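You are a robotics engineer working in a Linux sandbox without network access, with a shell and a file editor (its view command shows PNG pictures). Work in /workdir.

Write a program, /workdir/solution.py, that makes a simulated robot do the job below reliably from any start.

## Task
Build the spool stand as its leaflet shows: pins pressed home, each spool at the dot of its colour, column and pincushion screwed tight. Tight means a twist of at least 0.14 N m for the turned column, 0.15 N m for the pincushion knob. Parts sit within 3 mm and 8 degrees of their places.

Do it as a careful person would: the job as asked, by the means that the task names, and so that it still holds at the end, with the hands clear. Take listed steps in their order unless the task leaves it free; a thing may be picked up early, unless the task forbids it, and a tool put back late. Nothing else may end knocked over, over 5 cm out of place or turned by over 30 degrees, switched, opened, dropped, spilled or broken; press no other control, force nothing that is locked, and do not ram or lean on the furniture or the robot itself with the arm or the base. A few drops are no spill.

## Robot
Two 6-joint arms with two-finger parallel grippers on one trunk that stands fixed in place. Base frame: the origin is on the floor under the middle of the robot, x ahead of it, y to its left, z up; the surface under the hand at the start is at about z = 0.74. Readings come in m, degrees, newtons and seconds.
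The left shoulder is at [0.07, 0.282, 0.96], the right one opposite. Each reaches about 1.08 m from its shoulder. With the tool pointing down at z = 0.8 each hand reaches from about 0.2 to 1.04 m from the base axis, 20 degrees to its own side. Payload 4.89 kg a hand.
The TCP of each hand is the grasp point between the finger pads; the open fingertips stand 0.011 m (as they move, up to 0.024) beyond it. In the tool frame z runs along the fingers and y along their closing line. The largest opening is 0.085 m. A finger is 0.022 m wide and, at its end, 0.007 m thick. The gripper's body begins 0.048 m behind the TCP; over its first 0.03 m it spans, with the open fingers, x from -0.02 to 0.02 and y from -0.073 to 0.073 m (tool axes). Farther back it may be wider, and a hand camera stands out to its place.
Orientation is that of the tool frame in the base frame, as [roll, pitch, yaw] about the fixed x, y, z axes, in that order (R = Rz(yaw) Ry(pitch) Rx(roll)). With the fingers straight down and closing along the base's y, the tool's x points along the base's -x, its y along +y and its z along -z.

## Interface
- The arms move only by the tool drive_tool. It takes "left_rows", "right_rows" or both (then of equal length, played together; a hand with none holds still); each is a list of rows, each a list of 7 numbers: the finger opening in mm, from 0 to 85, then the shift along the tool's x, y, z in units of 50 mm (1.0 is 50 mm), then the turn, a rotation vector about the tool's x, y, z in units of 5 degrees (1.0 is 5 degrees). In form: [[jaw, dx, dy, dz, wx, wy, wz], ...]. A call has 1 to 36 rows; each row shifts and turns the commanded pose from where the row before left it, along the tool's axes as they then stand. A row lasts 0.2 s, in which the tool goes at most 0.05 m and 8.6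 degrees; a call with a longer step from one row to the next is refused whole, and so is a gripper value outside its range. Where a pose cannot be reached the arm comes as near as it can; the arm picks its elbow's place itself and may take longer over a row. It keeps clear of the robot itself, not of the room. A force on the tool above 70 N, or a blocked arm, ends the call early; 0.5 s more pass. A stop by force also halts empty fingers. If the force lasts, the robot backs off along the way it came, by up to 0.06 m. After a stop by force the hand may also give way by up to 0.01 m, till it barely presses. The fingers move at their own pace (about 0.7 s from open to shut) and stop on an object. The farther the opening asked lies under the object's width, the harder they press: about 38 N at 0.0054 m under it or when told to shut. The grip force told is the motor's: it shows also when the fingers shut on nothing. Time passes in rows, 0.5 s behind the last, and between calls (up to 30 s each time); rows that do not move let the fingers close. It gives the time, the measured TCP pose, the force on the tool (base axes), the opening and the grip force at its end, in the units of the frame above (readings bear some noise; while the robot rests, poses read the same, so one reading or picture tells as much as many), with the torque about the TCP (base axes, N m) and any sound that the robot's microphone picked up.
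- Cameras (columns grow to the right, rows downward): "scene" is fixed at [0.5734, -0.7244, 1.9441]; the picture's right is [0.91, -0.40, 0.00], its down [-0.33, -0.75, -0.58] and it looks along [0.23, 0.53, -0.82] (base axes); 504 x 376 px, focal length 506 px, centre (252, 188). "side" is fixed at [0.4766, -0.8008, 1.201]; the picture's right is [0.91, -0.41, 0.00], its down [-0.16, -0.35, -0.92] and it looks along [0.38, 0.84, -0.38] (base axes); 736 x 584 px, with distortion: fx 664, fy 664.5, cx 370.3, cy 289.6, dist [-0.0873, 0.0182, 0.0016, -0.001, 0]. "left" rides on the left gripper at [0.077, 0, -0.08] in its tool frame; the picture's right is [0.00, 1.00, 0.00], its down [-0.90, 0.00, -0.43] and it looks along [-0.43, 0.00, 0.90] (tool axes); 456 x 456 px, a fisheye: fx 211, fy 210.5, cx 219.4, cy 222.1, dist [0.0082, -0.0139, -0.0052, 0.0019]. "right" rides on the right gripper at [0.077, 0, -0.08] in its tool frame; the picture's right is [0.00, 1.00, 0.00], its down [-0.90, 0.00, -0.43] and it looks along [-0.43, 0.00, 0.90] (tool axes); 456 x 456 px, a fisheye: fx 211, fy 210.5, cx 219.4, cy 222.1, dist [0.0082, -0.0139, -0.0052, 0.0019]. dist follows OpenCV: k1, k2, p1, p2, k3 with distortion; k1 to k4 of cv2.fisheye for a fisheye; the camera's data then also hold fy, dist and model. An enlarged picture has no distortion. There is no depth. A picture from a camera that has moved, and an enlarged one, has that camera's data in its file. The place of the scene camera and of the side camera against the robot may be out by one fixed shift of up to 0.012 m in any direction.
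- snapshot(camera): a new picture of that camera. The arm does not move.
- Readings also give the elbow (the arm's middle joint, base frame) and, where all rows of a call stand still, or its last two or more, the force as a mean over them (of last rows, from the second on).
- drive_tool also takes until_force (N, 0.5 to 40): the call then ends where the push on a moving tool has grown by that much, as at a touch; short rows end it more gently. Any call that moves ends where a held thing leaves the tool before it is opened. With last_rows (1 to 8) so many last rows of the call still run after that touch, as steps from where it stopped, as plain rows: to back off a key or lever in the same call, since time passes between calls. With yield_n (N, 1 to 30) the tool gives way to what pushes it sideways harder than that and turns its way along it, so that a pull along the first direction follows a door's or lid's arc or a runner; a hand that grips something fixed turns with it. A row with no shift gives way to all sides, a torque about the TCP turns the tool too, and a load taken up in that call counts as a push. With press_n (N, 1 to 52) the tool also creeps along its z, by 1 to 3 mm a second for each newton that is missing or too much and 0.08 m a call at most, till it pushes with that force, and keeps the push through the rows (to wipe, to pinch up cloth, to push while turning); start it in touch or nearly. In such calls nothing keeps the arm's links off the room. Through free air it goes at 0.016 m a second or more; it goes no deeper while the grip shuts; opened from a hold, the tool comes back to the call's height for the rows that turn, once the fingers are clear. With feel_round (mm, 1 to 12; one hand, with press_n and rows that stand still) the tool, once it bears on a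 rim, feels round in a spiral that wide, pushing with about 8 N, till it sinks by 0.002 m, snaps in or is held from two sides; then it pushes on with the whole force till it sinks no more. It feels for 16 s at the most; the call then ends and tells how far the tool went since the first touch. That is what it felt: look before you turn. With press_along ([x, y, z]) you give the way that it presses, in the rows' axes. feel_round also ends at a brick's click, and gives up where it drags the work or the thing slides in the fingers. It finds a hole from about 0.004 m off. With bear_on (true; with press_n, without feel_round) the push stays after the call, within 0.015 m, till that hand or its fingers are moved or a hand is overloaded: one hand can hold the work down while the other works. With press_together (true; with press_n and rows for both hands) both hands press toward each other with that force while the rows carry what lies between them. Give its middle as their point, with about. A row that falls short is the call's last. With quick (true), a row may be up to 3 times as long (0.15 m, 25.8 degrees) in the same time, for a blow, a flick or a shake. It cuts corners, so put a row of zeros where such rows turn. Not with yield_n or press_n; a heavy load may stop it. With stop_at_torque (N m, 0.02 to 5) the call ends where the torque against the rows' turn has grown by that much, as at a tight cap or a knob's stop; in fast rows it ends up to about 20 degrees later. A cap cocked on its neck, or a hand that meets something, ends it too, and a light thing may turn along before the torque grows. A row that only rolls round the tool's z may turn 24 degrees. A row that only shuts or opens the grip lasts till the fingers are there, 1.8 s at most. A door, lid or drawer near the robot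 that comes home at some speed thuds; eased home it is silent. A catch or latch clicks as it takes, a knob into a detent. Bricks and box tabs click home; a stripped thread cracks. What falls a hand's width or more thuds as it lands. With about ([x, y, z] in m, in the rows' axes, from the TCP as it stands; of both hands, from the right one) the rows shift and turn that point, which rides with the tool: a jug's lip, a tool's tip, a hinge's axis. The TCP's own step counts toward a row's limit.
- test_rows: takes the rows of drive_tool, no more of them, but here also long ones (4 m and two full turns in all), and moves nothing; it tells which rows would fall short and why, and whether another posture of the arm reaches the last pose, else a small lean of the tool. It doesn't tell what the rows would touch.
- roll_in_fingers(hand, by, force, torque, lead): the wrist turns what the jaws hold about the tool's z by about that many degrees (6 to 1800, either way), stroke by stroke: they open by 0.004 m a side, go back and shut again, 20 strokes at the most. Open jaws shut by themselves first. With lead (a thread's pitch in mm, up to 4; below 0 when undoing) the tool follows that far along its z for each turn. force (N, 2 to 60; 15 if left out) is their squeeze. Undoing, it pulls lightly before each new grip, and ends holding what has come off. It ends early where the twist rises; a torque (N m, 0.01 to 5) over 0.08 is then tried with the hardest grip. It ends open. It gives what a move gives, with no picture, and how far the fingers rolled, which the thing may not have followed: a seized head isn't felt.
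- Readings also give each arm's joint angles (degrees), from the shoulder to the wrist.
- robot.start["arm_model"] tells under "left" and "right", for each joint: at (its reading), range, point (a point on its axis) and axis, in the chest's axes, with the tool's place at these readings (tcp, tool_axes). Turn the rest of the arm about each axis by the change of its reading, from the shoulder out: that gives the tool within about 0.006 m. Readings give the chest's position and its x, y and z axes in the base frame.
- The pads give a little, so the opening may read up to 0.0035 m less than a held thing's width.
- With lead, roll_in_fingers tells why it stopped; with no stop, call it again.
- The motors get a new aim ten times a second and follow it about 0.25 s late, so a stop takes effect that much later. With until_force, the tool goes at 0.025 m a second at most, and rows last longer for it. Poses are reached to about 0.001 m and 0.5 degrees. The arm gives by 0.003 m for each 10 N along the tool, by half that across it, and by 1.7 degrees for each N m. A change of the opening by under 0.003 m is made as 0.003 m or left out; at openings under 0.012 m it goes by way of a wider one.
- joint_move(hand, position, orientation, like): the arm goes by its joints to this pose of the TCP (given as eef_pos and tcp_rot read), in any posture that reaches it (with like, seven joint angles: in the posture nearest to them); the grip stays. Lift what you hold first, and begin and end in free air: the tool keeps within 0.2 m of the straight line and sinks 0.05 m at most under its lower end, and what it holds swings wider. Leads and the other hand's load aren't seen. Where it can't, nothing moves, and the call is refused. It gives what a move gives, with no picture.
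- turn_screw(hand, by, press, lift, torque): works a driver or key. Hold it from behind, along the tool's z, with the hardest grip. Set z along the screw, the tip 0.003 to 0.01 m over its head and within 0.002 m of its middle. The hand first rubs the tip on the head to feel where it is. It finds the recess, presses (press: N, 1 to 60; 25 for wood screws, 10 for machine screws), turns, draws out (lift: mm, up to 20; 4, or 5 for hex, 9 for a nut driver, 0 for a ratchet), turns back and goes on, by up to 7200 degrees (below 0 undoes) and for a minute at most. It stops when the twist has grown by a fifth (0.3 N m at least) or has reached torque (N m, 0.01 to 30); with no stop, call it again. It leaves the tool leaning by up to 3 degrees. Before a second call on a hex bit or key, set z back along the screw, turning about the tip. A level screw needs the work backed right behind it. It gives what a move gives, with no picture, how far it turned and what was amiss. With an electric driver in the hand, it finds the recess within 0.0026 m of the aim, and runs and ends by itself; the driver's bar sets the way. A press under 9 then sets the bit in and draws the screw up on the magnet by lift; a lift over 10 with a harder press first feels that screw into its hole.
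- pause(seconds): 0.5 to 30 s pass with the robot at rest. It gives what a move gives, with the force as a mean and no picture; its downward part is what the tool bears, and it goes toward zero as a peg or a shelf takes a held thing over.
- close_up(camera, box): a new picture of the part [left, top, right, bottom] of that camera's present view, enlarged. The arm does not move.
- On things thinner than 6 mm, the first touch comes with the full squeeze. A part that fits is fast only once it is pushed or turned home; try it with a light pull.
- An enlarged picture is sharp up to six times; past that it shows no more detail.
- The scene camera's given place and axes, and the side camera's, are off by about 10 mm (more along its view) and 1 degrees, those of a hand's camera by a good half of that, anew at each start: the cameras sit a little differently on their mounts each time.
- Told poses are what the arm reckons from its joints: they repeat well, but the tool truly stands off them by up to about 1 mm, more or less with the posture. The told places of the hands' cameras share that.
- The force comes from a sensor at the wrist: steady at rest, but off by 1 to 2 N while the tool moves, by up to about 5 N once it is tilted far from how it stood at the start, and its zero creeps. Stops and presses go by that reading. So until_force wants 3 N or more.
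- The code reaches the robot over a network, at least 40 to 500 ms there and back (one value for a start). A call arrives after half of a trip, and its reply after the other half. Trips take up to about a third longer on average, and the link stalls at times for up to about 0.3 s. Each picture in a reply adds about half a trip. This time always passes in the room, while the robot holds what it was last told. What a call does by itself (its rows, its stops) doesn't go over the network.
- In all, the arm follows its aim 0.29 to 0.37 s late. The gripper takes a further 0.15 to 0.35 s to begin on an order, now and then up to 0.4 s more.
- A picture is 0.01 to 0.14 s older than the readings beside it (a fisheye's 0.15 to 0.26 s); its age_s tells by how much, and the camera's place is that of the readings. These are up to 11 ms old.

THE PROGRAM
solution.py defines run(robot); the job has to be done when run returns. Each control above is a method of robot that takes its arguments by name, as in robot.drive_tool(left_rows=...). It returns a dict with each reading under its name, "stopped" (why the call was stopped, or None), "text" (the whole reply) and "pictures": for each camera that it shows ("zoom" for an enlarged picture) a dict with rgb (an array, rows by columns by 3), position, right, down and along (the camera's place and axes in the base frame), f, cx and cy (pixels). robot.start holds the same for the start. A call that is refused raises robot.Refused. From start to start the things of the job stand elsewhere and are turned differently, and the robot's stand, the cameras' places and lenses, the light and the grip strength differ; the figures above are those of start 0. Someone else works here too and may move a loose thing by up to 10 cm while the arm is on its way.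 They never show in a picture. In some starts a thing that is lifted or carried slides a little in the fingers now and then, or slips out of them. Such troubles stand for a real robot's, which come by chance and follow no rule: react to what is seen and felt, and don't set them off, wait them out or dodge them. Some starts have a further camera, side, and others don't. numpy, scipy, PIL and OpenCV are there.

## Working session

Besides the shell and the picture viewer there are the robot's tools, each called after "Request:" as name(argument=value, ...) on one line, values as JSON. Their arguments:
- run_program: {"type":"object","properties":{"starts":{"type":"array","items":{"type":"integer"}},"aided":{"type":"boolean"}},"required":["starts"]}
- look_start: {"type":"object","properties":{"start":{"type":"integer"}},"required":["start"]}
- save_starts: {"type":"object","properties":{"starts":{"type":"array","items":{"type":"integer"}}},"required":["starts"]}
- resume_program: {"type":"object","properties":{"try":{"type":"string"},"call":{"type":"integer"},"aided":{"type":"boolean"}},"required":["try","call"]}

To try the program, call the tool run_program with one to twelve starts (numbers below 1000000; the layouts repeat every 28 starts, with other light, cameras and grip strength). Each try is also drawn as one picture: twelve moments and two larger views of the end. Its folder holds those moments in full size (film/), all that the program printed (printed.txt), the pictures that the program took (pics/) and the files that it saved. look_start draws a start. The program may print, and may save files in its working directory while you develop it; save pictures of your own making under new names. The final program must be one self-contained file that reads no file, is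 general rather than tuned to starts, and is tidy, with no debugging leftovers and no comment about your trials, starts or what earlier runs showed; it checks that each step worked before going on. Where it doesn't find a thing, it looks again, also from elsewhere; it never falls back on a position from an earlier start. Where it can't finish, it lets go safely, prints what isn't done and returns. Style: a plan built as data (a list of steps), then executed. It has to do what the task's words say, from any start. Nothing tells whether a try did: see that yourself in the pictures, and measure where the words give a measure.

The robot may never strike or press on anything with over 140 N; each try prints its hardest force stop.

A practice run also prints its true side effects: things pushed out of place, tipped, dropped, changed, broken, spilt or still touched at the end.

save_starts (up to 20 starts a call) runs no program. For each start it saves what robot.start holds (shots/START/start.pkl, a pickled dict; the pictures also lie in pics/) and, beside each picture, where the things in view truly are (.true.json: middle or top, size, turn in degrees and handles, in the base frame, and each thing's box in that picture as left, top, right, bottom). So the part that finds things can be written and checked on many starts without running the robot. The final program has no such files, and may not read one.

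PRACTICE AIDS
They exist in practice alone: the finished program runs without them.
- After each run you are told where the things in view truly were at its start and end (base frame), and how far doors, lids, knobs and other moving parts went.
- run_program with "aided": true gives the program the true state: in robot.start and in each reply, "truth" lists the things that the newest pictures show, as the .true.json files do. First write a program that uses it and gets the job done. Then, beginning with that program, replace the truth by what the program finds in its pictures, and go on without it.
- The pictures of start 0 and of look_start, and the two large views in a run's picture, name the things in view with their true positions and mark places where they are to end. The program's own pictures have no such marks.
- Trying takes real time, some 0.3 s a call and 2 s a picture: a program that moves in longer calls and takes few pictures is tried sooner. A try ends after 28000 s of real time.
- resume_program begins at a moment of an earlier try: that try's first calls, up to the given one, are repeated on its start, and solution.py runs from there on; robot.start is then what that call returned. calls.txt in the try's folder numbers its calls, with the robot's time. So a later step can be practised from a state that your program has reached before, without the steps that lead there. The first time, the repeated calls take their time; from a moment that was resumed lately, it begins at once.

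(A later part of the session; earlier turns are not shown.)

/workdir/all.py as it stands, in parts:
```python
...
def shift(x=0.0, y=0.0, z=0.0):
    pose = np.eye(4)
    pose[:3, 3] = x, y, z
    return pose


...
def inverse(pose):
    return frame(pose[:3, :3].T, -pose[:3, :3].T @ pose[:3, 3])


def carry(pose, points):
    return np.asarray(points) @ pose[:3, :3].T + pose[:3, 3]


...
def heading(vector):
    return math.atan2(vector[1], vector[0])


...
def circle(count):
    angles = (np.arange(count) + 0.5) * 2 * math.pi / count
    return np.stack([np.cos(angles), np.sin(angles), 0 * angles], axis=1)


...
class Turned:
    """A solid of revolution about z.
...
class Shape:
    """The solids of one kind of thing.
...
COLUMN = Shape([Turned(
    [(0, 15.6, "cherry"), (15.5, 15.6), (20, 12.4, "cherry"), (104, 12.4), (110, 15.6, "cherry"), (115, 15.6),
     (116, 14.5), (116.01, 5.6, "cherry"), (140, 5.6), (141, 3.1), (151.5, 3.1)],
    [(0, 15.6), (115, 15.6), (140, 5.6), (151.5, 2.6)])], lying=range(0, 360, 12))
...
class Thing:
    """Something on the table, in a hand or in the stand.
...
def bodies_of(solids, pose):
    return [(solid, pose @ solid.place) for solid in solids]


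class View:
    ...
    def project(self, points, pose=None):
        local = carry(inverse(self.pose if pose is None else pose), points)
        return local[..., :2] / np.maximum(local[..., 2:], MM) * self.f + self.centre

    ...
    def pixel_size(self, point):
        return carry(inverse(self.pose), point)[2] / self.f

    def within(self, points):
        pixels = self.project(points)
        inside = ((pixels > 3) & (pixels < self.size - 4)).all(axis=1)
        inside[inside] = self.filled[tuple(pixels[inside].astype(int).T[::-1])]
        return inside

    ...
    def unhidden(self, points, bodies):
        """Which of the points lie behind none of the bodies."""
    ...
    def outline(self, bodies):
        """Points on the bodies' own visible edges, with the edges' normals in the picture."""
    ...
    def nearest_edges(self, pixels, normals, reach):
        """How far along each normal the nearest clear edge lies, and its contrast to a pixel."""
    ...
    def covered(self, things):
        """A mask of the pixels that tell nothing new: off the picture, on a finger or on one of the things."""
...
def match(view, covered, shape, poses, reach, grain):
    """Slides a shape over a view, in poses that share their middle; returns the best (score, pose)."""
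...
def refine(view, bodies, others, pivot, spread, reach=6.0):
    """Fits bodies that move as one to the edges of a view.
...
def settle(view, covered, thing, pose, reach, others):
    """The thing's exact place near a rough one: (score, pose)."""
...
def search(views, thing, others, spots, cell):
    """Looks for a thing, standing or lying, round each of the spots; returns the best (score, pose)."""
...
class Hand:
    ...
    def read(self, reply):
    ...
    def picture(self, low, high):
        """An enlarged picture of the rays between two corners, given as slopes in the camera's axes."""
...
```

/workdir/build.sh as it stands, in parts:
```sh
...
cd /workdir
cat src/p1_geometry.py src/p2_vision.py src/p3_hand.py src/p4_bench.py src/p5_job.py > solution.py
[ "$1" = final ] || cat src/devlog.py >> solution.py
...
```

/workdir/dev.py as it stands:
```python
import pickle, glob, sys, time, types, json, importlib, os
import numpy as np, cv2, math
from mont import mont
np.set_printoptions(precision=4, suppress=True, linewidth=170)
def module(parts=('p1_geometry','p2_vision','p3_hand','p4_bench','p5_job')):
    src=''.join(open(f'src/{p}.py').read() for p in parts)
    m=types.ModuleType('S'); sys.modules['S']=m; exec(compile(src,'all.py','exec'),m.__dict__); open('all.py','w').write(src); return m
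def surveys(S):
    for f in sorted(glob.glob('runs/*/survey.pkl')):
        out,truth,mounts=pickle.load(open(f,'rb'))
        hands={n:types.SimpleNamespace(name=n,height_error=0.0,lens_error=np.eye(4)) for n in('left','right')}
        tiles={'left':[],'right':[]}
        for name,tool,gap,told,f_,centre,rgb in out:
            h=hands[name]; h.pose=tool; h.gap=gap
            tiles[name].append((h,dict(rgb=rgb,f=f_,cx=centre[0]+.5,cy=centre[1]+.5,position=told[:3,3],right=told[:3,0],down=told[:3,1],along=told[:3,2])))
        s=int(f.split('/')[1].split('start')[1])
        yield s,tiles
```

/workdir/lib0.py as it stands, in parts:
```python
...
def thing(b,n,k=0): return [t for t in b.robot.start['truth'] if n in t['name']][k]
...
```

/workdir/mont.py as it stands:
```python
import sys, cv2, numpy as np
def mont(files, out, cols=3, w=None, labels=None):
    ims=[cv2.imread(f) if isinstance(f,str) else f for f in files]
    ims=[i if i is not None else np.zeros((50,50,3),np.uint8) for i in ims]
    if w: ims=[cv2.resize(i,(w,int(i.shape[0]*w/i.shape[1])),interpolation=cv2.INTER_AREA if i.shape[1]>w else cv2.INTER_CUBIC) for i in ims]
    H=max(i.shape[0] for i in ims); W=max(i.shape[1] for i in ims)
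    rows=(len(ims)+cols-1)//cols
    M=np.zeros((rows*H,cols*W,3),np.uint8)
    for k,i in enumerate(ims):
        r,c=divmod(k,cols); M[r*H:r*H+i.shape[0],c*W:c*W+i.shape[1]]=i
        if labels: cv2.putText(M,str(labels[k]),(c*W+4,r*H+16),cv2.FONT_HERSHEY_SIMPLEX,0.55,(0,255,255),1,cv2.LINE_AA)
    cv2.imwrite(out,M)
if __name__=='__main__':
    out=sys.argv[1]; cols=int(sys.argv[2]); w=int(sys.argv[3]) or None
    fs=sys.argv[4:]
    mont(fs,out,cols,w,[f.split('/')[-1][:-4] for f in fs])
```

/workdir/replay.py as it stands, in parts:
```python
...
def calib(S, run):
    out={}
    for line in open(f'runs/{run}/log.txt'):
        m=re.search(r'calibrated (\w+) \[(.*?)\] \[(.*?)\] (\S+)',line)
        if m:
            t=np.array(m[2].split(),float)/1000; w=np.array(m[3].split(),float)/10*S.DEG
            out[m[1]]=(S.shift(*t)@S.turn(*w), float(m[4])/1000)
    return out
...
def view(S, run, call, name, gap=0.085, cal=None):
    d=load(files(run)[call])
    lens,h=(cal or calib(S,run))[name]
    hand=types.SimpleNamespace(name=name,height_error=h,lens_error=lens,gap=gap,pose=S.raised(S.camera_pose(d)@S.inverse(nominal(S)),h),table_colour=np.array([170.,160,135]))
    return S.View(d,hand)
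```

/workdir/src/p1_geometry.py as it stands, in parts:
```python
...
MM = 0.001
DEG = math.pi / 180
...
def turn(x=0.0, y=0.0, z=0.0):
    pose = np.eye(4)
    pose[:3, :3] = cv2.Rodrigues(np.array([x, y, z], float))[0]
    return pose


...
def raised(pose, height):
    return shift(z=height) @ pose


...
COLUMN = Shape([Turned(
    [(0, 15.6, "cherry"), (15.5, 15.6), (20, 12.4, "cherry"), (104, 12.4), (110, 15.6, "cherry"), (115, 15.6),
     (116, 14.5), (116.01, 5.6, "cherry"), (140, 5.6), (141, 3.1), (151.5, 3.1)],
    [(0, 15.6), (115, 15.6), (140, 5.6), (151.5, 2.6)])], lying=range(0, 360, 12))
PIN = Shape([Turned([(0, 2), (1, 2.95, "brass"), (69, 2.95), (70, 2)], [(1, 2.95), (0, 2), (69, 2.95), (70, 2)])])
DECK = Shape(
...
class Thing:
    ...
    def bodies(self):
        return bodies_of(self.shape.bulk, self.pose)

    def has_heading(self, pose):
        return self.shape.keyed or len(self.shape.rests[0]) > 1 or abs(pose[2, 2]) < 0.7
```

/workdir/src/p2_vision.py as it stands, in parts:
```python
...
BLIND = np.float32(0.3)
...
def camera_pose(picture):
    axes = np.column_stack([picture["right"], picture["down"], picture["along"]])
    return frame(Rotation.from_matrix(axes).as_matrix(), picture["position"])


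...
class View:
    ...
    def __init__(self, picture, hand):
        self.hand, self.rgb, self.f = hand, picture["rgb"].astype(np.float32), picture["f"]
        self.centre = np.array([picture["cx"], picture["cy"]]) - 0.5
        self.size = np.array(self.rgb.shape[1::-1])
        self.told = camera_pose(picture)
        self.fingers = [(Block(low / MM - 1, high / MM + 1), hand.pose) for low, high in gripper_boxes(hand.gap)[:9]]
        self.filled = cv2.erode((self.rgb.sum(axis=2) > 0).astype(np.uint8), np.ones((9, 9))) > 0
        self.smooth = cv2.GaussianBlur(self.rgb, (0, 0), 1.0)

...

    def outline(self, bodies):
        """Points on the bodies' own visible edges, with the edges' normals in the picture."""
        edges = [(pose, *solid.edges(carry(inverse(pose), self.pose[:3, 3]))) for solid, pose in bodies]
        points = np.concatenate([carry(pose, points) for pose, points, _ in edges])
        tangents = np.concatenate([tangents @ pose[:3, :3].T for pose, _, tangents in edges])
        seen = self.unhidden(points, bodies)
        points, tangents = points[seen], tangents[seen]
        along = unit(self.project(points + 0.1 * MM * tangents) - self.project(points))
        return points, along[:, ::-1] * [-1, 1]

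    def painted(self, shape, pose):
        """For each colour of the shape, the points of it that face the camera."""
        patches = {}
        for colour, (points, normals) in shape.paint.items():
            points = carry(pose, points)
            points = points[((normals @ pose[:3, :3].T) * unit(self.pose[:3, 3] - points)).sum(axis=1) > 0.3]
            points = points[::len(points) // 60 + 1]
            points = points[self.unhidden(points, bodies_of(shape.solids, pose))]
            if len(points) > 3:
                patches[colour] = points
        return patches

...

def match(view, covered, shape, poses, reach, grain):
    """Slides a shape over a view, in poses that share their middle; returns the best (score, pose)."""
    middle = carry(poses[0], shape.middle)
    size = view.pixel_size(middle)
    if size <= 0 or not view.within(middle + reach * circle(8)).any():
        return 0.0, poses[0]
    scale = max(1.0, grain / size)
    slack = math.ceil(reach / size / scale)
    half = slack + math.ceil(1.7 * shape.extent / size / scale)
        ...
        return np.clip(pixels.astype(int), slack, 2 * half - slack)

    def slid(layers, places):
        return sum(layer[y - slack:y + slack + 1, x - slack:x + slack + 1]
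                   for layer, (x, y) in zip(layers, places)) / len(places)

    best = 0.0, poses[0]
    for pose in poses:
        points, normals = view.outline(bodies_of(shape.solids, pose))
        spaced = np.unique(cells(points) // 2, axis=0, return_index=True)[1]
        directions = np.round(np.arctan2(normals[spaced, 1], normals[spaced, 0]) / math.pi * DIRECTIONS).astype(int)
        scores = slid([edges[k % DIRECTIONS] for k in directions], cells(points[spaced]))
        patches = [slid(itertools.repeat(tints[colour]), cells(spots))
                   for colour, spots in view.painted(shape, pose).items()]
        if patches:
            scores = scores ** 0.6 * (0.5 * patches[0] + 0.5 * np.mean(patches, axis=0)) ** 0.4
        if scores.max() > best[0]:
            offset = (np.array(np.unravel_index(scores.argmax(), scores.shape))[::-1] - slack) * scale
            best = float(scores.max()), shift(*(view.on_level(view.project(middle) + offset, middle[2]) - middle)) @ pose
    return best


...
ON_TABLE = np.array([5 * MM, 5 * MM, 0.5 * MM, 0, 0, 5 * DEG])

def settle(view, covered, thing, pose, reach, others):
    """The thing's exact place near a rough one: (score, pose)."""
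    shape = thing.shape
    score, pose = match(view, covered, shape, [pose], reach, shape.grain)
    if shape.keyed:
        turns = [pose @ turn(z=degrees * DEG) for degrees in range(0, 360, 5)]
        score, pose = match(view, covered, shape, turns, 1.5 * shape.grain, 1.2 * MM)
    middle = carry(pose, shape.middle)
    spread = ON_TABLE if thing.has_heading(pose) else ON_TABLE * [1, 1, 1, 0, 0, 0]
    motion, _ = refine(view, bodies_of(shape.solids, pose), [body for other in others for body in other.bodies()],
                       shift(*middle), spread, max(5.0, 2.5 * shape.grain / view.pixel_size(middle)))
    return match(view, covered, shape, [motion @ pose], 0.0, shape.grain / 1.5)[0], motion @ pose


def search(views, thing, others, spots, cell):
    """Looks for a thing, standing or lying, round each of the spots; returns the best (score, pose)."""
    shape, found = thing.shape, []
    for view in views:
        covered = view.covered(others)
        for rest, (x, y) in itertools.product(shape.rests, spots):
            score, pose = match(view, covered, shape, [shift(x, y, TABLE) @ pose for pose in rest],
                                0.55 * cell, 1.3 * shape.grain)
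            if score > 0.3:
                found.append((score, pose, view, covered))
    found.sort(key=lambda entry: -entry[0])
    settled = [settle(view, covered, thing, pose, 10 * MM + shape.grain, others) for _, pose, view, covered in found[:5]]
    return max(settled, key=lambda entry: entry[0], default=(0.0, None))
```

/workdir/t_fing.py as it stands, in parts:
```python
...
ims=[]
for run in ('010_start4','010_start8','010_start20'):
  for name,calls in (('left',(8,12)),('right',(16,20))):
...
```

View /workdir/tmp/m.jpg

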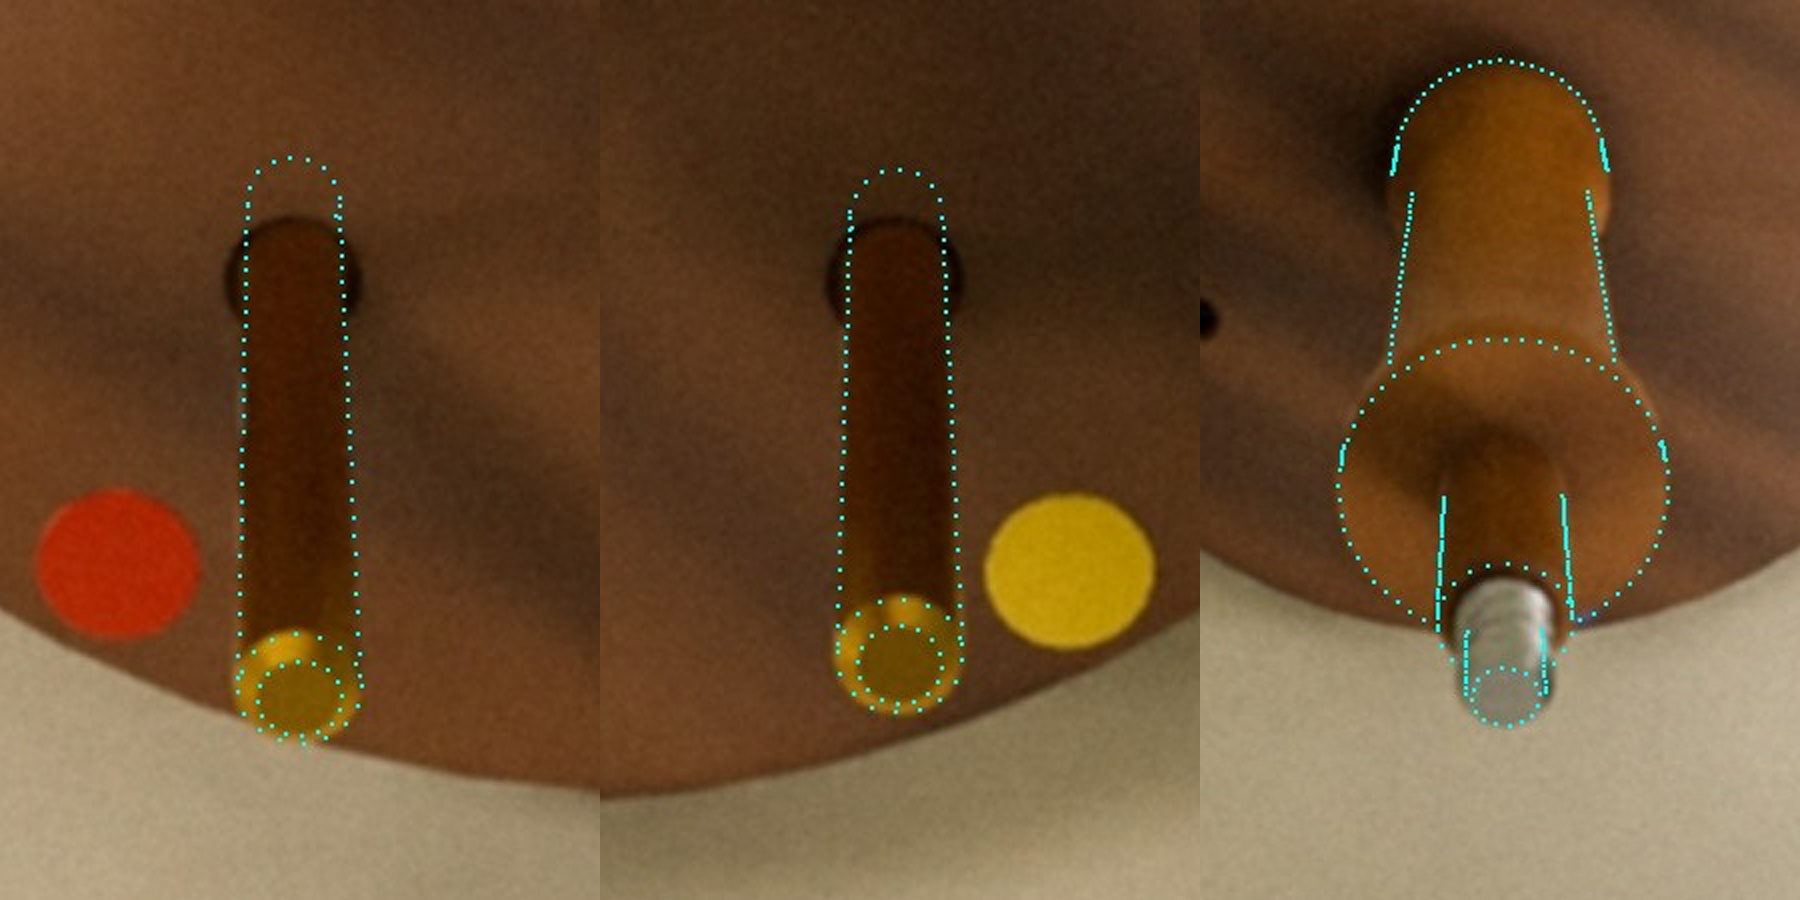

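```bash
cd /workdir && grep -h "column" runs/010_start20/log.txt | grep -E "settle|fit" | cut -c1-150 | head; grep -h "settle column" runs/010_start8/log.txt runs/010_start4/log.txt| cut -c1-150 | head -4; cat > t_prof.py <<'EOF'
from dev import *; import replay
S=module()
def side(view,pose,zr=(-5,160),rr=22,k=8):
    eye=S.carry(S.inverse(pose),view.pose[:3,3]); a=S.heading(eye)+math.pi/2
    z,r=np.meshgrid(np.arange(*zr,1/k)/1000,np.arange(-rr,rr,1/k)/1000)
    P=np.stack([r*math.cos(a),r*math.sin(a),z],-1)
    q=view.project(S.carry(pose,P)).astype(np.float32)
    im=cv2.remap(np.clip(view.rgb*1.4,0,255),q,None,cv2.INTER_CUBIC).clip(0,255).astype(np.uint8)[:,:,::-1].copy()
    b=S.COLUMN.solids[0]
    for zz in np.arange(0,b.z[-1],0.001):
        for sg in(1,-1):
            cv2.circle(im,(int((zz*1000-zr[0])*k),int((rr+sg*np.interp(zz,b.z,b.r)*1000)*k)),1,(255,255,0),-1)
    for zz in range(0,160,10): cv2.putText(im,str(zz),(int((zz-zr[0])*k),12),0,0.4,(0,0,255))
    print('view angle from axis',math.degrees(math.atan2(math.hypot(eye[0],eye[1]),eye[2]-0.075)), view.pixel_size(pose[:3,3])*1000)
    return im
ims=[]
for run,call,name,c in (('010_start20',128,'left',None),('010_start8',81,'left',None),('010_start8',107,'left',None)):
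    import re
    line=[l for l in open(f'runs/{run}/log.txt') if l.startswith(f'[{call} ') and 'settle' in l][0]
    mid=np.array(re.search(r'at \[(.*?)\]',line)[1].split(),float)/1000
    v=replay.view(S,run,call,name,0.0355)
    t=S.Thing('column',S.COLUMN)
    sc,pose=S.match(v,v.covered([]),S.COLUMN,[S.shift(mid[0],mid[1],0.74)@p for p in S.COLUMN.rests[1]],0.003,0.003)
    sc,pose=S.settle(v,v.covered([]),t,pose,0.003,[]); print(sc)
    ims.append(side(v,pose))
mont(ims,'tmp/m.jpg',1)
EOF
python t_prof.py
```

```text
[90 202s]   settle column score 0.36 moved [ 3.9 16.9 -0.1] at [911.9 365.5 755.7] truth-est [-11.9   7.5   0.3]
[128 255s]   settle column score 0.70 moved [-2.8  0.7 -0.3] at [900.2 372.2 755.3] truth-est [-0.2  0.8  0.7]
[133 264s]   fit column in hand share 0.90 moved [-0.4  0.5 -0.1] turned [-0.1  1.6  0.2] at [900.  372.8 755.2] truth-est [0.  0.2 0.8]
[136 273s]   fit column in hand share 0.91 moved [-0.  -0.1  0.5] turned [ 0.2 -1.  -0.3] at [611.1 -60.7 860.2] truth-est [-0.1  1.7 -0.2]
[143 287s]   settle column score 0.55 moved [ 1.2 -0.1  0.4] at [611.2 -60.1 816.2] truth-est [ 0.8  1.1 -0.2]
[147 294s]   fit column in hand share 0.66 moved [ 0.5 -0.5 -0.5] turned [-0.4 -0.2 -0. ] at [610.5 -60.3 816.6] truth-est [ 0.5  0.3 -0.6]
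[150 300s]   fit column in hand share 0.66 moved [ 0.7  0.2 -1.1] turned [-0.1  0.1  0. ] at [638.9 130.3 899.3] truth-est [ 1.1  0.7 -1.3]
[197 415s]   fit column share 0.66 moved [ 0.4 -0.6  2.3] turned [ 0.  0. -0.] at [643.4 129.1 842.3] truth-est [-0.4  0.9 -2.3]
[81 193s]   settle column score 0.55 moved [-0.  -1.   0.3] at [943.6  74.6 756.2] truth-est [ 0.4 -0.6 -0.2]
[107 246s]   settle column score 0.65 moved [-0.3 -0.6  0.1] at [979.6 -12.7 755.9] truth-est [ 0.4 -0.3  0.1]
[121 279s]   settle column score 0.51 moved [-0.8 -0.2  0.6] at [ 639.2 -120.2  816.3] truth-est [-0.2  0.2 -0.3]
[64 185s]   settle column score 0.63 moved [1.4 0.2 0.1] at [934.5  64.3 756.1] truth-est [ 0.5 -0.3 -0.1]
0.7107344984932645
view angle from axis 96.57129398733645 0.5705502593443681
0.526448969881173
view angle from axis 44.47439037076655 0.8521874140125703
0.6096052634134927
view angle from axis 45.38013532320419 0.8414622874906251
```

View /workdir/tmp/m.jpg

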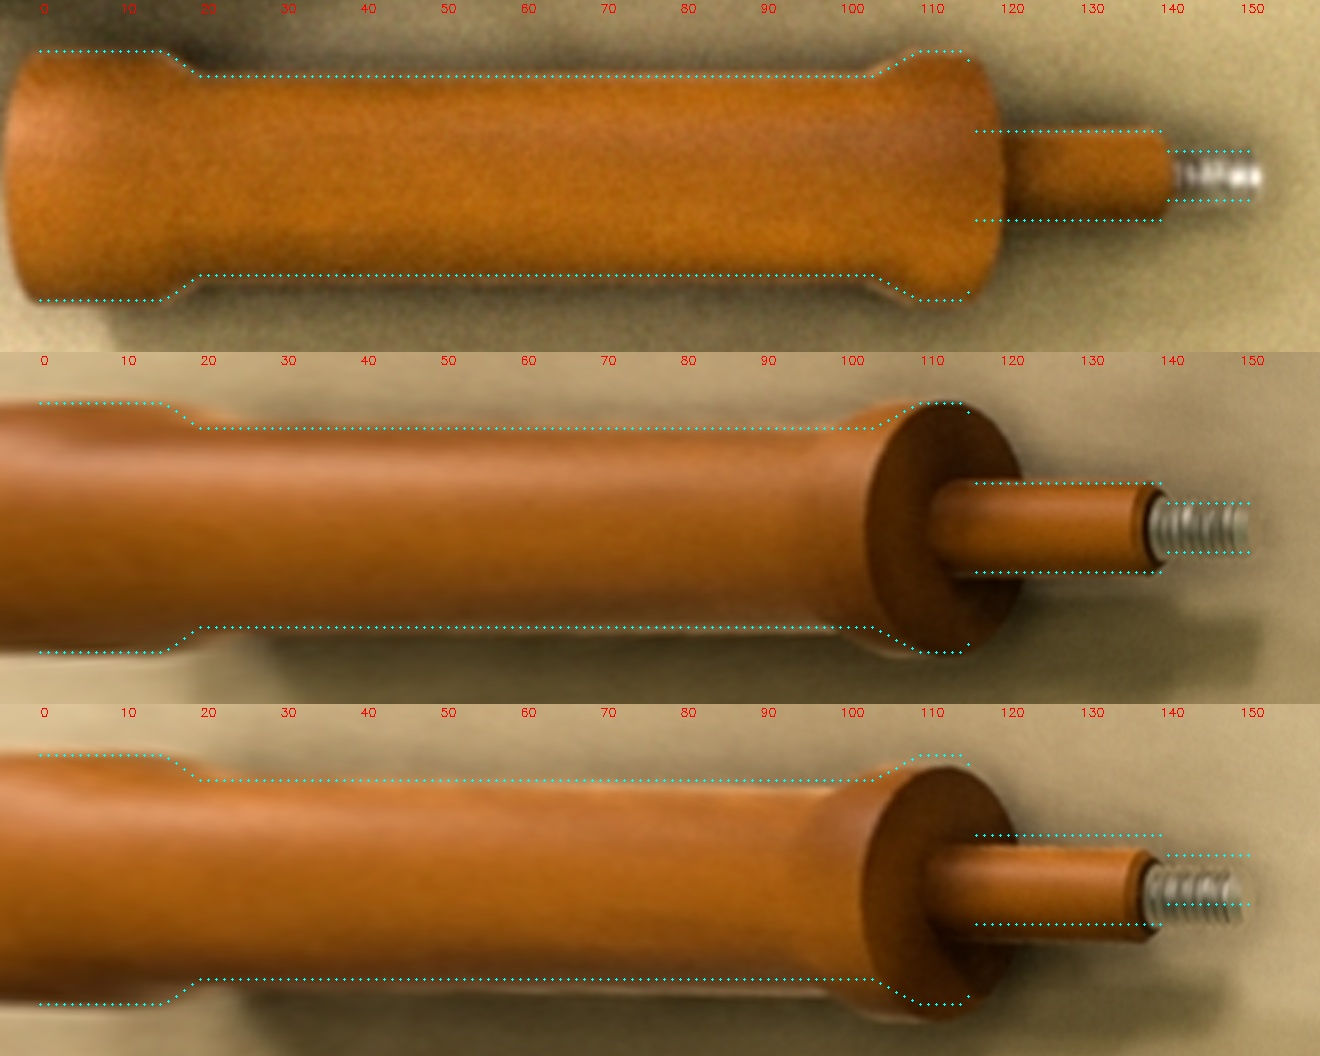

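```bash
cd /workdir && cat > t_shape.py <<'EOF'
"""Fits shape parameters to many views, each with a free pose."""
from dev import *; import replay, re
S=module()
def gather(pattern, runs, upright=True):
    out=[]
    for run in runs:
        name='left'; gap=.085
        for l in open(f'runs/{run}/log.txt'):
            m=re.match(r'\[(\d+) \d+s\]\s+([lr]) n\d+.* gap (\S+)',l)
            if m: name={'l':'left','r':'right'}[m[2]]; gap=float(m[3])/1000
            if re.search(pattern,l):
                call=int(l[1:].split()[0]); mid=np.array(re.search(r' at \[(.*?)\]',l)[1].split(),float)/1000
                out.append((run,call,replay.view(S,run,call,name,gap),mid,l))
    return out
def residuals(view,shape,pose,others=(),span=3.0):
    p,n=view.outline(S.bodies_of(shape.solids,pose)); seen=view.within(p)&view.unhidden(p,list(others)+view.fingers)
    p,n=p[seen],n[seen]; off,con=view.nearest_edges(view.project(p),n,span)
    return p,n,off,con
EOF
cat > t_shape_col.py <<'EOF'
from t_shape import *
V=gather(r'(settle|fit) column',['010_start20','010_start8','010_start4'])
def make(a):
    return S.Shape([S.Turned([(0,a['R']),(a['z1'],a['R']),(a['z2'],a['r']),(a['z3'],a['r']),(a['z4'],a['R']),(a['zc'],a['R']),(a['zc']+.01,a['s']),(a['zs']-1,a['s']),(a['zs'],a['s']-1),(a['zs']+.01,a['t']),(151.2,a['t']),(152,a['t']-.8)],
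        [(0,a['R']),(a['zc'],a['R']),(a['zs']-1,a['s']),(a['zs']+.02,a['t']),(152,a['t']-.8)])])
a=dict(R=15.9,z1=15,z2=20,r=12.8,z3=104,z4=110,zc=116,s=5.9,zs=141,t=3.9)
views=[]; sh=make(a); seenk=set()
for run,call,v,mid,l in V:
    if 'truth-est' not in l: continue
    te=np.array(re.search(r'truth-est \[(.*?)\]',l)[1].split(),float)/1000
    if mid[2]<0.8 or np.linalg.norm(te)>0.005: continue
    k=(run,tuple(np.round(v.pose[:3,3],2)))
    if k in seenk: continue
    seenk.add(k)
    pose=S.shift(*(mid+te-[0,0,0.076]))
    views.append([run,call,v,pose])
print(len(views))
spread=np.array([1.5e-3]*3+[0.5*S.DEG]*2+[0])
def score(a,keep=False):
    sh=make(a); tot=[]
    for e in views:
        v,pose=e[2:4]
        m,share=S.refine(v,S.bodies_of(sh.solids,pose),[],S.shift(*S.carry(pose,sh.middle)),spread,4.0)
        p,n,off,con=residuals(v,sh,m@pose)
        tot.append(np.mean(np.exp(-0.5*(off/0.8)**2)*con/(con+3)))
        if keep: print(e[0],e[1],round(share,2),round(tot[-1],2),(S.carry(m@pose,sh.middle)-S.carry(pose,sh.middle))*1000)
    return np.mean(tot)
best=score(a,True); print(best)
for rnd,f in enumerate((1,.5)):
    for k,st in dict(zc=1,zs=1,R=.2,r=.2,s=.2,t=.2,z4=1,z1=1).items():
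        for sg in(1,-1):
            moved=False
            while True:
                b=dict(a); b[k]+=sg*st*f; s=score(b)
                if s<=best: break
                a,best,moved=b,s,True
            if moved: break
    print({k:round(v,2) for k,v in a.items()},best,flush=True)
score(a,True)
ims=[]
sh=make(a)
for run,call,v,pose in views[:8]:
    m,share=S.refine(v,S.bodies_of(sh.solids,pose),[],S.shift(*S.carry(pose,sh.middle)),spread,4.0)
    p,n,off,con=residuals(v,sh,m@pose); k=3
    im=cv2.resize(np.clip(v.rgb*1.3,0,255).astype(np.uint8)[:,:,::-1],None,fx=k,fy=k,interpolation=cv2.INTER_CUBIC)
    q=np.round((v.project(p)+.5)*k-.5).astype(int)
    for x,y in q: im[y:y+2,x:x+2]=(255,255,0)
    c=q.mean(0).astype(int); ims.append(cv2.warpAffine(im,np.float32([[1,0,200-c[0]],[0,1,400-c[1]]]),(400,800)))
mont(ims[:5],'tmp/m.jpg',5)
EOF
time python t_shape_col.py
```

```text
17
010_start20 136 0.98 0.87 [ 1.4124 -2.3729  0.0409]
010_start20 143 0.87 0.68 [-0.5239 -1.5146 -0.7162]
010_start20 147 0.82 0.66 [ 0.6179 -0.9328 -1.5184]
010_start20 150 0.76 0.61 [ 0.2358 -1.1884 -0.8379]
010_start20 197 0.72 0.56 [-0.1121 -0.2316 -0.015 ]
010_start8 114 0.81 0.71 [-0.1126 -0.6694 -1.7167]
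010_start8 121 0.74 0.6 [ 0.5786 -0.2457 -0.6259]
010_start8 125 0.86 0.67 [ 0.5554  0.0288 -1.5686]
010_start8 128 0.86 0.63 [-0.11   -0.1972 -0.5756]
010_start8 230 0.8 0.65 [-0.4256 -0.5156 -0.3346]
010_start8 239 0.85 0.66 [-0.5695 -0.1884  0.7111]
010_start8 304 0.88 0.69 [-0.6099 -1.1211  0.4489]
010_start8 354 0.88 0.68 [-0.3168 -0.2848  0.8498]
010_start4 71 0.98 0.87 [ 3.0464 -0.4377 -0.1094]
010_start4 78 0.86 0.69 [ 1.0537 -0.8893  0.0757]
010_start4 83 0.5 0.43 [ 1.3482  0.0709 -0.6627]
010_start4 86 0.53 0.44 [ 1.7692 -0.4367 -0.8825]
0.6527580175549343
{'R': 15.7, 'z1': 16, 'z2': 20, 'r': 12.8, 'z3': 104, 'z4': 107, 'zc': 115, 's': 5.9, 'zs': 140, 't': 3.7} 0.6817645033706237
{'R': 15.7, 'z1': 16, 'z2': 20, 'r': 12.9, 'z3': 104, 'z4': 107, 'zc': 115, 's': 5.9, 'zs': 140, 't': 3.8} 0.6851614765939174
010_start20 136 0.93 0.82 [ 0.5331 -1.9673  0.4131]
010_start20 143 0.89 0.72 [-0.9239 -1.3233  0.8618]
010_start20 147 0.86 0.72 [ 0.2426 -0.7643 -0.2496]
010_start20 150 0.86 0.67 [ 0.2035 -1.1802 -0.2154]
010_start20 197 0.76 0.57 [ 0.1106 -0.5817  1.3826]
010_start8 114 0.85 0.74 [ 0.1475 -0.3915 -0.2304]
010_start8 121 0.79 0.63 [0.1976 0.0582 1.0516]
010_start8 125 0.92 0.71 [ 0.331   0.1836 -0.4511]
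010_start8 128 0.89 0.69 [-0.3216 -0.1324  0.455 ]
010_start8 230 0.85 0.69 [-0.4546 -0.5311  0.2354]
010_start8 239 0.89 0.7 [-1.0543 -0.3447  2.3493]
010_start8 304 0.93 0.73 [-1.034  -1.3793  1.9916]
010_start8 354 0.91 0.71 [-0.777  -0.43    2.3675]
010_start4 71 0.97 0.87 [ 2.5431 -0.6938  0.2995]
010_start4 78 0.92 0.75 [ 0.6604 -1.1069  1.8661]
010_start4 83 0.58 0.47 [ 0.4478 -0.3321  0.0127]
010_start4 86 0.54 0.44 [ 0.6496 -0.7652 -0.1285]
real	0m51.471s
user	0m51.419s
sys	0m0.200s
```

View /workdir/tmp/m.jpg

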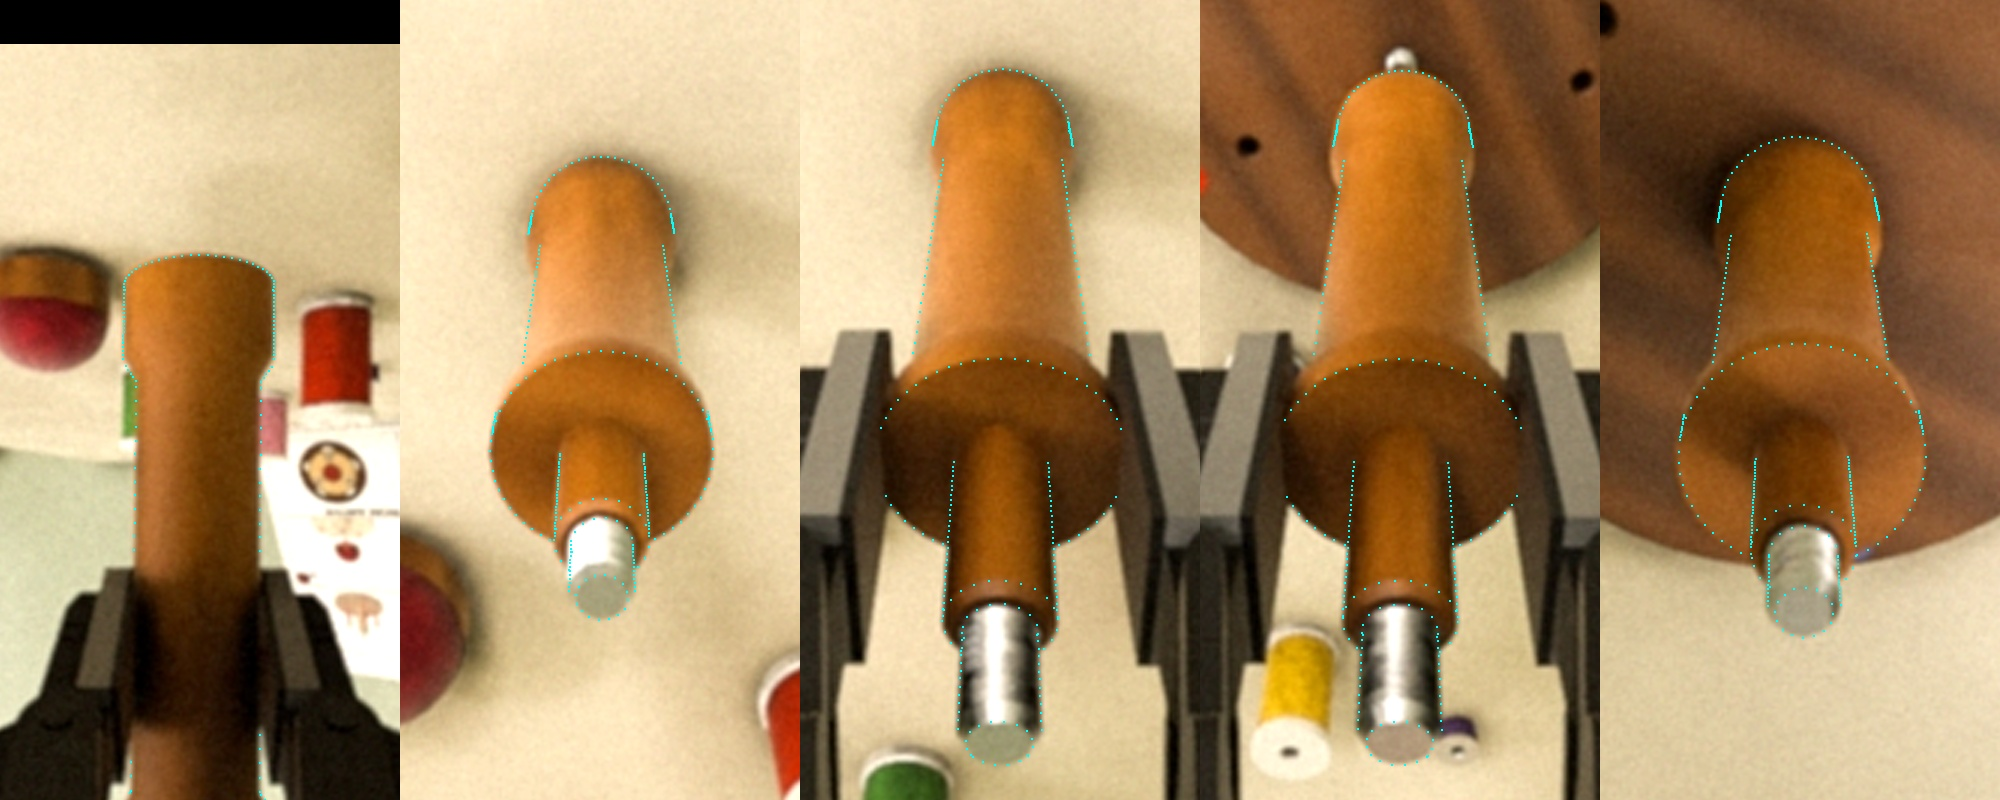

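```bash
cd /workdir && cp -r src tmp/src_v1 && python - <<'EOF'
import re
def sub(path, old, new, count=1):
    s=open(path).read(); assert s.count(old)>=1, (path, old); open(path,'w').write(s.replace(old,new) if count==0 else s.replace(old,new,count))
p='src/p1_geometry.py'
sub(p,'''    [(0, 15.6, "cherry"), (15.5, 15.6), (20, 12.4, "cherry"), (104, 12.4), (110, 15.6, "cherry"), (115, 15.6),
     (116, 14.5), (116.01, 5.6, "cherry"), (140, 5.6), (141, 3.1), (151.5, 3.1)],
    [(0, 15.6), (115, 15.6), (140, 5.6), (151.5, 2.6)])], lying=range(0, 360, 12))''',
'''    [(0, 15.8, "cherry"), (16, 15.8), (20, 12.9, "cherry"), (104, 12.9), (108, 15.8, "cherry"), (115.5, 15.8),
     (115.51, 5.9, "cherry"), (139.5, 5.9), (140.5, 4.9), (140.51, 3.85), (151.2, 3.85), (152, 3)],
    [(0, 15.8), (115.5, 15.8), (139.5, 5.9), (140.52, 3.85), (152, 3)])], lying=range(0, 360, 12))''')
sub(p,'''[(1, 2.95), (0, 2), (69, 2.95), (70, 2)])])''','''[(1, 2.95), (0, 2), (69, 2.95), (70, 2)])],
            lying=range(0, 180, 6))''')
p='src/p2_vision.py'
sub(p,'''        self.told = camera_pose(picture)
''','''        self.told = raised(hand.pose, -hand.height_error) @ hand.mount
''')
sub(p,'''    def outline(self, bodies):
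        """Points on the bodies' own visible edges, with the edges' normals in the picture."""''','''    def outline(self, bodies, screens=()):
        """Points on the bodies' edges that neither they nor the screens hide, with their normals in the picture."""''')
sub(p,'''        seen = self.unhidden(points, bodies)
        points, tangents''','''        seen = self.unhidden(points, [*bodies, *screens])
        points, tangents''')
sub(p,'''    def painted(self, shape, pose):''','''    def painted(self, shape, pose, screens):''')
sub(p,'''self.unhidden(points, bodies_of(shape.solids, pose))]''','''self.unhidden(points, [*bodies_of(shape.solids, pose), *screens])]''')
sub(p,'''def match(view, covered, shape, poses, reach, grain):''','''def match(view, covered, shape, poses, reach, grain, screens=()):''')
sub(p,'''        points, normals = view.outline(bodies_of(shape.solids, pose))
        spaced''','''        points, normals = view.outline(bodies_of(shape.solids, pose), screens)
        if len(points) == 0:
            continue
        spaced''')
sub(p,'''view.painted(shape, pose).items()''','''view.painted(shape, pose, screens).items()''')
s=open(p).read()
s=s[:s.index('def settle(')]+'''def settle(view, covered, thing, pose, reach, others):
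    """The thing's exact place near a rough one: (score, pose)."""
    shape, screens = thing.shape, thing.host.bodies() if thing.host else []
    score, pose = match(view, covered, shape, [pose], reach, shape.grain, screens)
    if shape.keyed:
        turns = [pose @ turn(z=degrees * DEG) for degrees in range(0, 360, 5)]
        score, pose = match(view, covered, shape, turns, 1.5 * shape.grain, 1.2 * MM, screens)
    middle = carry(pose, shape.middle)
    spread = ON_TABLE if thing.has_heading(pose) else ON_TABLE * [1, 1, 1, 0, 0, 0]
    motion, _ = refine(view, bodies_of(shape.solids, pose), [body for other in others for body in other.bodies()],
                       shift(*middle), spread, max(5.0, 2.5 * shape.grain / view.pixel_size(middle)))
    return match(view, covered, shape, [motion @ pose], 0.0, shape.grain / 1.5, screens)[0], motion @ pose


def search(views, thing, others, spots, reach):
    """Looks for a thing, standing or lying, round each of the spots; returns the best (score, pose).

    Of two likely places, the one that a second view bears out is taken.
    """
    shape, masks, rough, ranked = thing.shape, {view: view.covered(others) for view in views}, [], [(0.0, 0.0, None)]
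    for view, rest, spot in itertools.product(views, shape.rests, spots):
        score, pose = match(view, masks[view], shape, [shift(*spot) @ pose for pose in rest], reach, 1.3 * shape.grain)
        if score > BLIND:
            rough.append((score, pose, view))
    for _, pose, view in sorted(rough, key=lambda entry: -entry[0])[:6]:
        score, pose = settle(view, masks[view], thing, pose, 10 * MM + shape.grain, others)
        backing = [match(second, masks[second], shape, [pose], 20 * MM, shape.grain)[0]
                   for second in views if second is not view]
        ranked.append((score + max([BLIND] + backing), score, pose))
    return max(ranked, key=lambda entry: entry[0])[1:]
'''
open(p,'w').write(s)
EOF
cat t_det.py; cat t_dry.py
```

```text
from t_col import *
lens=pickle.load(open('tmp/lens.pkl','rb'))
def table_colour(v):
    g=np.stack(np.meshgrid(np.linspace(.58,1.0,30),np.linspace(-.4,.4,30),[.74]),-1).reshape(-1,3); g=g[v.within(g)]
    return np.median(v.smooth[tuple(v.project(g).astype(int).T[::-1])],0)
def views_of(s,t,cal=True):
    vs=[S.View(S.stitched([x[1] for x in t[n]]),t[n][0][0]) for n in t]
    for v in vs:
        v.hand.table_colour=table_colour(v)
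        if cal: v.hand.lens_error=lens[s,v.hand.name]
    return vs
if __name__=='__main__':
  want=[int(a) for a in sys.argv[1:]]; ims=[]
  for s,t in surveys(S):
    if want and s not in want: continue
    vs=views_of(s,t,False); tt=true_things(s); known=[]; line=''
    for name,shape in [('leaflet',S.LEAFLET),('base',S.BASE),('rack',S.RACK),('column',S.COLUMN),('deck',S.DECK)]+list(S.SPOOLS.items())+[('knob',S.KNOB),('bobbin',S.BOBBIN),('bobbin',S.BOBBIN),('thimble',S.THIMBLE)]:
        th=S.Thing(name,shape); t0=time.time(); cell=0.1 if shape.extent<0.05 else 0.15
        spots=[(x,y) for x in np.arange(0.6,1.26,cell) for y in np.arange(-0.6,0.61,cell)]
        sc,P=S.search(vs,th,known,spots,cell)
        if P is None: line+=f'{name} NONE; '; continue
        th.pose=P; known.append(th)
        c=[(np.linalg.norm(S.carry(P,shape.middle)-S.carry(Q,shape.middle))*1000,np.degrees(S.wrapped(S.heading(P[:,0])-S.heading(Q[:,0]))) if name in('base','deck','rack') else 0) for n,_,Q in tt if n==name]
        line+=f'{name[:4]} {sc:.2f} '+(f'{min(c)[0]:.0f}mm '+(f'{min(c)[1]:.0f}d ' if min(c)[1] else '') if c else '')+'; '
        if name=='rack':
            for k in range(-2,3): p=S.Thing('pin',S.PIN); p.pose=P@S.shift(0,.04*k,.006); known.append(p)
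    sc,P=S.search(vs,th,known,spots,cell); line+=f'false thimble {sc:.2f}'
    print(s,line,flush=True)
    for v in vs: ims.append(overlay(v,[(k.name,k.shape,k.pose) for k in known])[::-1,::-1][:600,250:1250].copy())
  mont(ims[:6],'tmp/a.png',2)
from t_col import *
col=pickle.load(open('tmp/col.pkl','rb')); HEAD=[178,101,185,66,-112,-92,188,26,105,-136,6,168,-120,-150,-108,62]
def fake_bench(s):
    st=truthlib.start(s%28); robot=types.SimpleNamespace(start=st); b=S.Builder(robot); bench=b.bench; cnt={}
    for n,sh,P in true_things(s):
        if n in('pin','bobbin'): cnt[n]=cnt.get(n,0)+1; n=f'{n} {cnt[n]}'
        if n in S.SPOOLS: n+=' spool'
        if n=='column':
            if s%28 in col: P=col[s%28]
            else: c=S.carry(P,sh.middle); P=S.shift(c[0],c[1],.74)@S.turn(z=HEAD[s%28]*DEG)@sh.rests[1][0]
        if 'pin ' not in n: bench.things[n].put(P)
    if s%28 in leaf: bench.things['leaflet'].put(leaf[s%28])
    return b
try: leaf=pickle.load(open('tmp/leaf.pkl','rb'))
except: leaf={}
def dry(s):
    b=fake_bench(s); bench=b.bench; log=[]
    for h in bench.hands:
        def travel(goal,cloud,h=h):
            boxes=S.gripper_boxes(h.opening)
            if h.load:
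                p=S.carry(h.load.seat,h.load.shape.cloud); boxes=np.concatenate([boxes,[[p.min(0),p.max(0)]]])
            S.route(h.side,h.aim,goal,boxes,cloud); h.aim=h.pose=goal
        h.travel=travel
    def relocate(thing,steps):
        m=S.plan_move(bench,thing,steps)
        if m is None: raise S.Trouble('no move '+thing.name)
        h=m.hand; h.opening=m.grasp.opening; thing.put(m.pose)
        bench.fly(h,S.raised(m.pose@m.grasp.tool,S.HOVER)); h.aim=h.pose=m.pose@m.grasp.tool; thing.put(m.pose,h); h.load=thing
        t0=math.degrees(math.acos(min(1,-h.pose[2,2])))*np.sign(h.pose[2,0]+1e-9)
        h.aim=h.pose=S.raised(h.pose,.03)
        bench.fly(h,b.tool_for(m,m.step.lead_in+.045)); h.aim=h.pose=b.tool_for(m,0)
        t1=math.degrees(math.acos(min(1,-h.pose[2,2])))*np.sign(h.pose[2,0]+1e-9)
        thing.put(thing.pose,bench.things.get(m.step.host)); h.load=None; h.aim=h.pose=S.raised(h.pose,S.HOVER)
        log.append(f"{thing.name[:3]}{h.name[0].upper()}"+(f"{t0:.0f}/{t1:.0f}" if abs(t0)+abs(t1)>1 else '')+('' if m.step.host else f"->({thing.middle[0]:.2f},{thing.middle[1]:.2f}{'' if thing.pose[2,2]>.9 else ' lying'})"))
        return m.step
    b.relocate=relocate; b.check=lambda step:None
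    def take(m): m.hand.load=m.thing; m.hand.aim=m.hand.pose=m.pose@m.grasp.tool; m.thing.put(m.pose,m.hand); log.append(f'slide{m.hand.name[0].upper()}{math.degrees(math.acos(min(1,-m.hand.pose[2,2]))):.0f}({m.step.seat[0,3]:.2f},{m.step.seat[1,3]:.2f})')
    def go(h):
        def f(goal,**k): h.aim=h.pose=goal
        return f
    b.take=take; b.sight=lambda *a:None
    for h in bench.hands: h.go=go(h); h.ease=lambda:None; h.set_opening=lambda o:None; h.force=np.zeros(3)
    t=time.time()
    try:
        for h in bench.hands:
            for tool in bench.calibration_poses(h): bench.fly(h,tool)
        for step in S.PLAN: b.perform(step)
    except S.Trouble as e: log.append('TROUBLE '+str(e))
    print(s,f'{time.time()-t:.0f}s',' '.join(log),flush=True)
if __name__=='__main__':
    for s in [int(a) for a in sys.argv[1:]] or range(28): dry(s)
```

```bash
cd /workdir && ls runs/010_start20/v0[56]*pano* | tr '\n' ' '; python - <<'EOF'
import cv2,glob
from mont import mont
fs=sorted(glob.glob('runs/010_start20/v0[56]*pano*'))
fs=[f for f in fs if int(f.split('/v')[1][:4])>558][:4]
print(fs, cv2.imread(fs[0]).shape)
mont(fs,'tmp/m.jpg',2,980)
EOF
```

```text
runs/010_start20/v0505_pano.jpg runs/010_start20/v0513_pano.jpg runs/010_start20/v0521_pano.jpg runs/010_start20/v0529_pano.jpg runs/010_start20/v0569_pano.jpg runs/010_start20/v0577_pano.jpg runs/010_start20/v0585_pano.jpg runs/010_start20/v0593_pano.jpg runs/010_start20/v0601_pano.jpg runs/010_start20/v0609_pano.jpg runs/010_start20/v0621_pano.jpg runs/010_start20/v0629_pano.jpg runs/010_start20/v0637_pano.jpg runs/010_start20/v0645_pano.jpg runs/010_start20/v0653_pano.jpg runs/010_start20/v0661_pano.jpg runs/010_start20/v0673_pano.jpg runs/010_start20/v0681_pano.jpg runs/010_start20/v0689_pano.jpg runs/010_start20/v0697_pano.jpg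 ['runs/010_start20/v0569_pano.jpg', 'runs/010_start20/v0577_pano.jpg', 'runs/010_start20/v0585_pano.jpg', 'runs/010_start20/v0593_pano.jpg'] (1094, 1626, 3)
```

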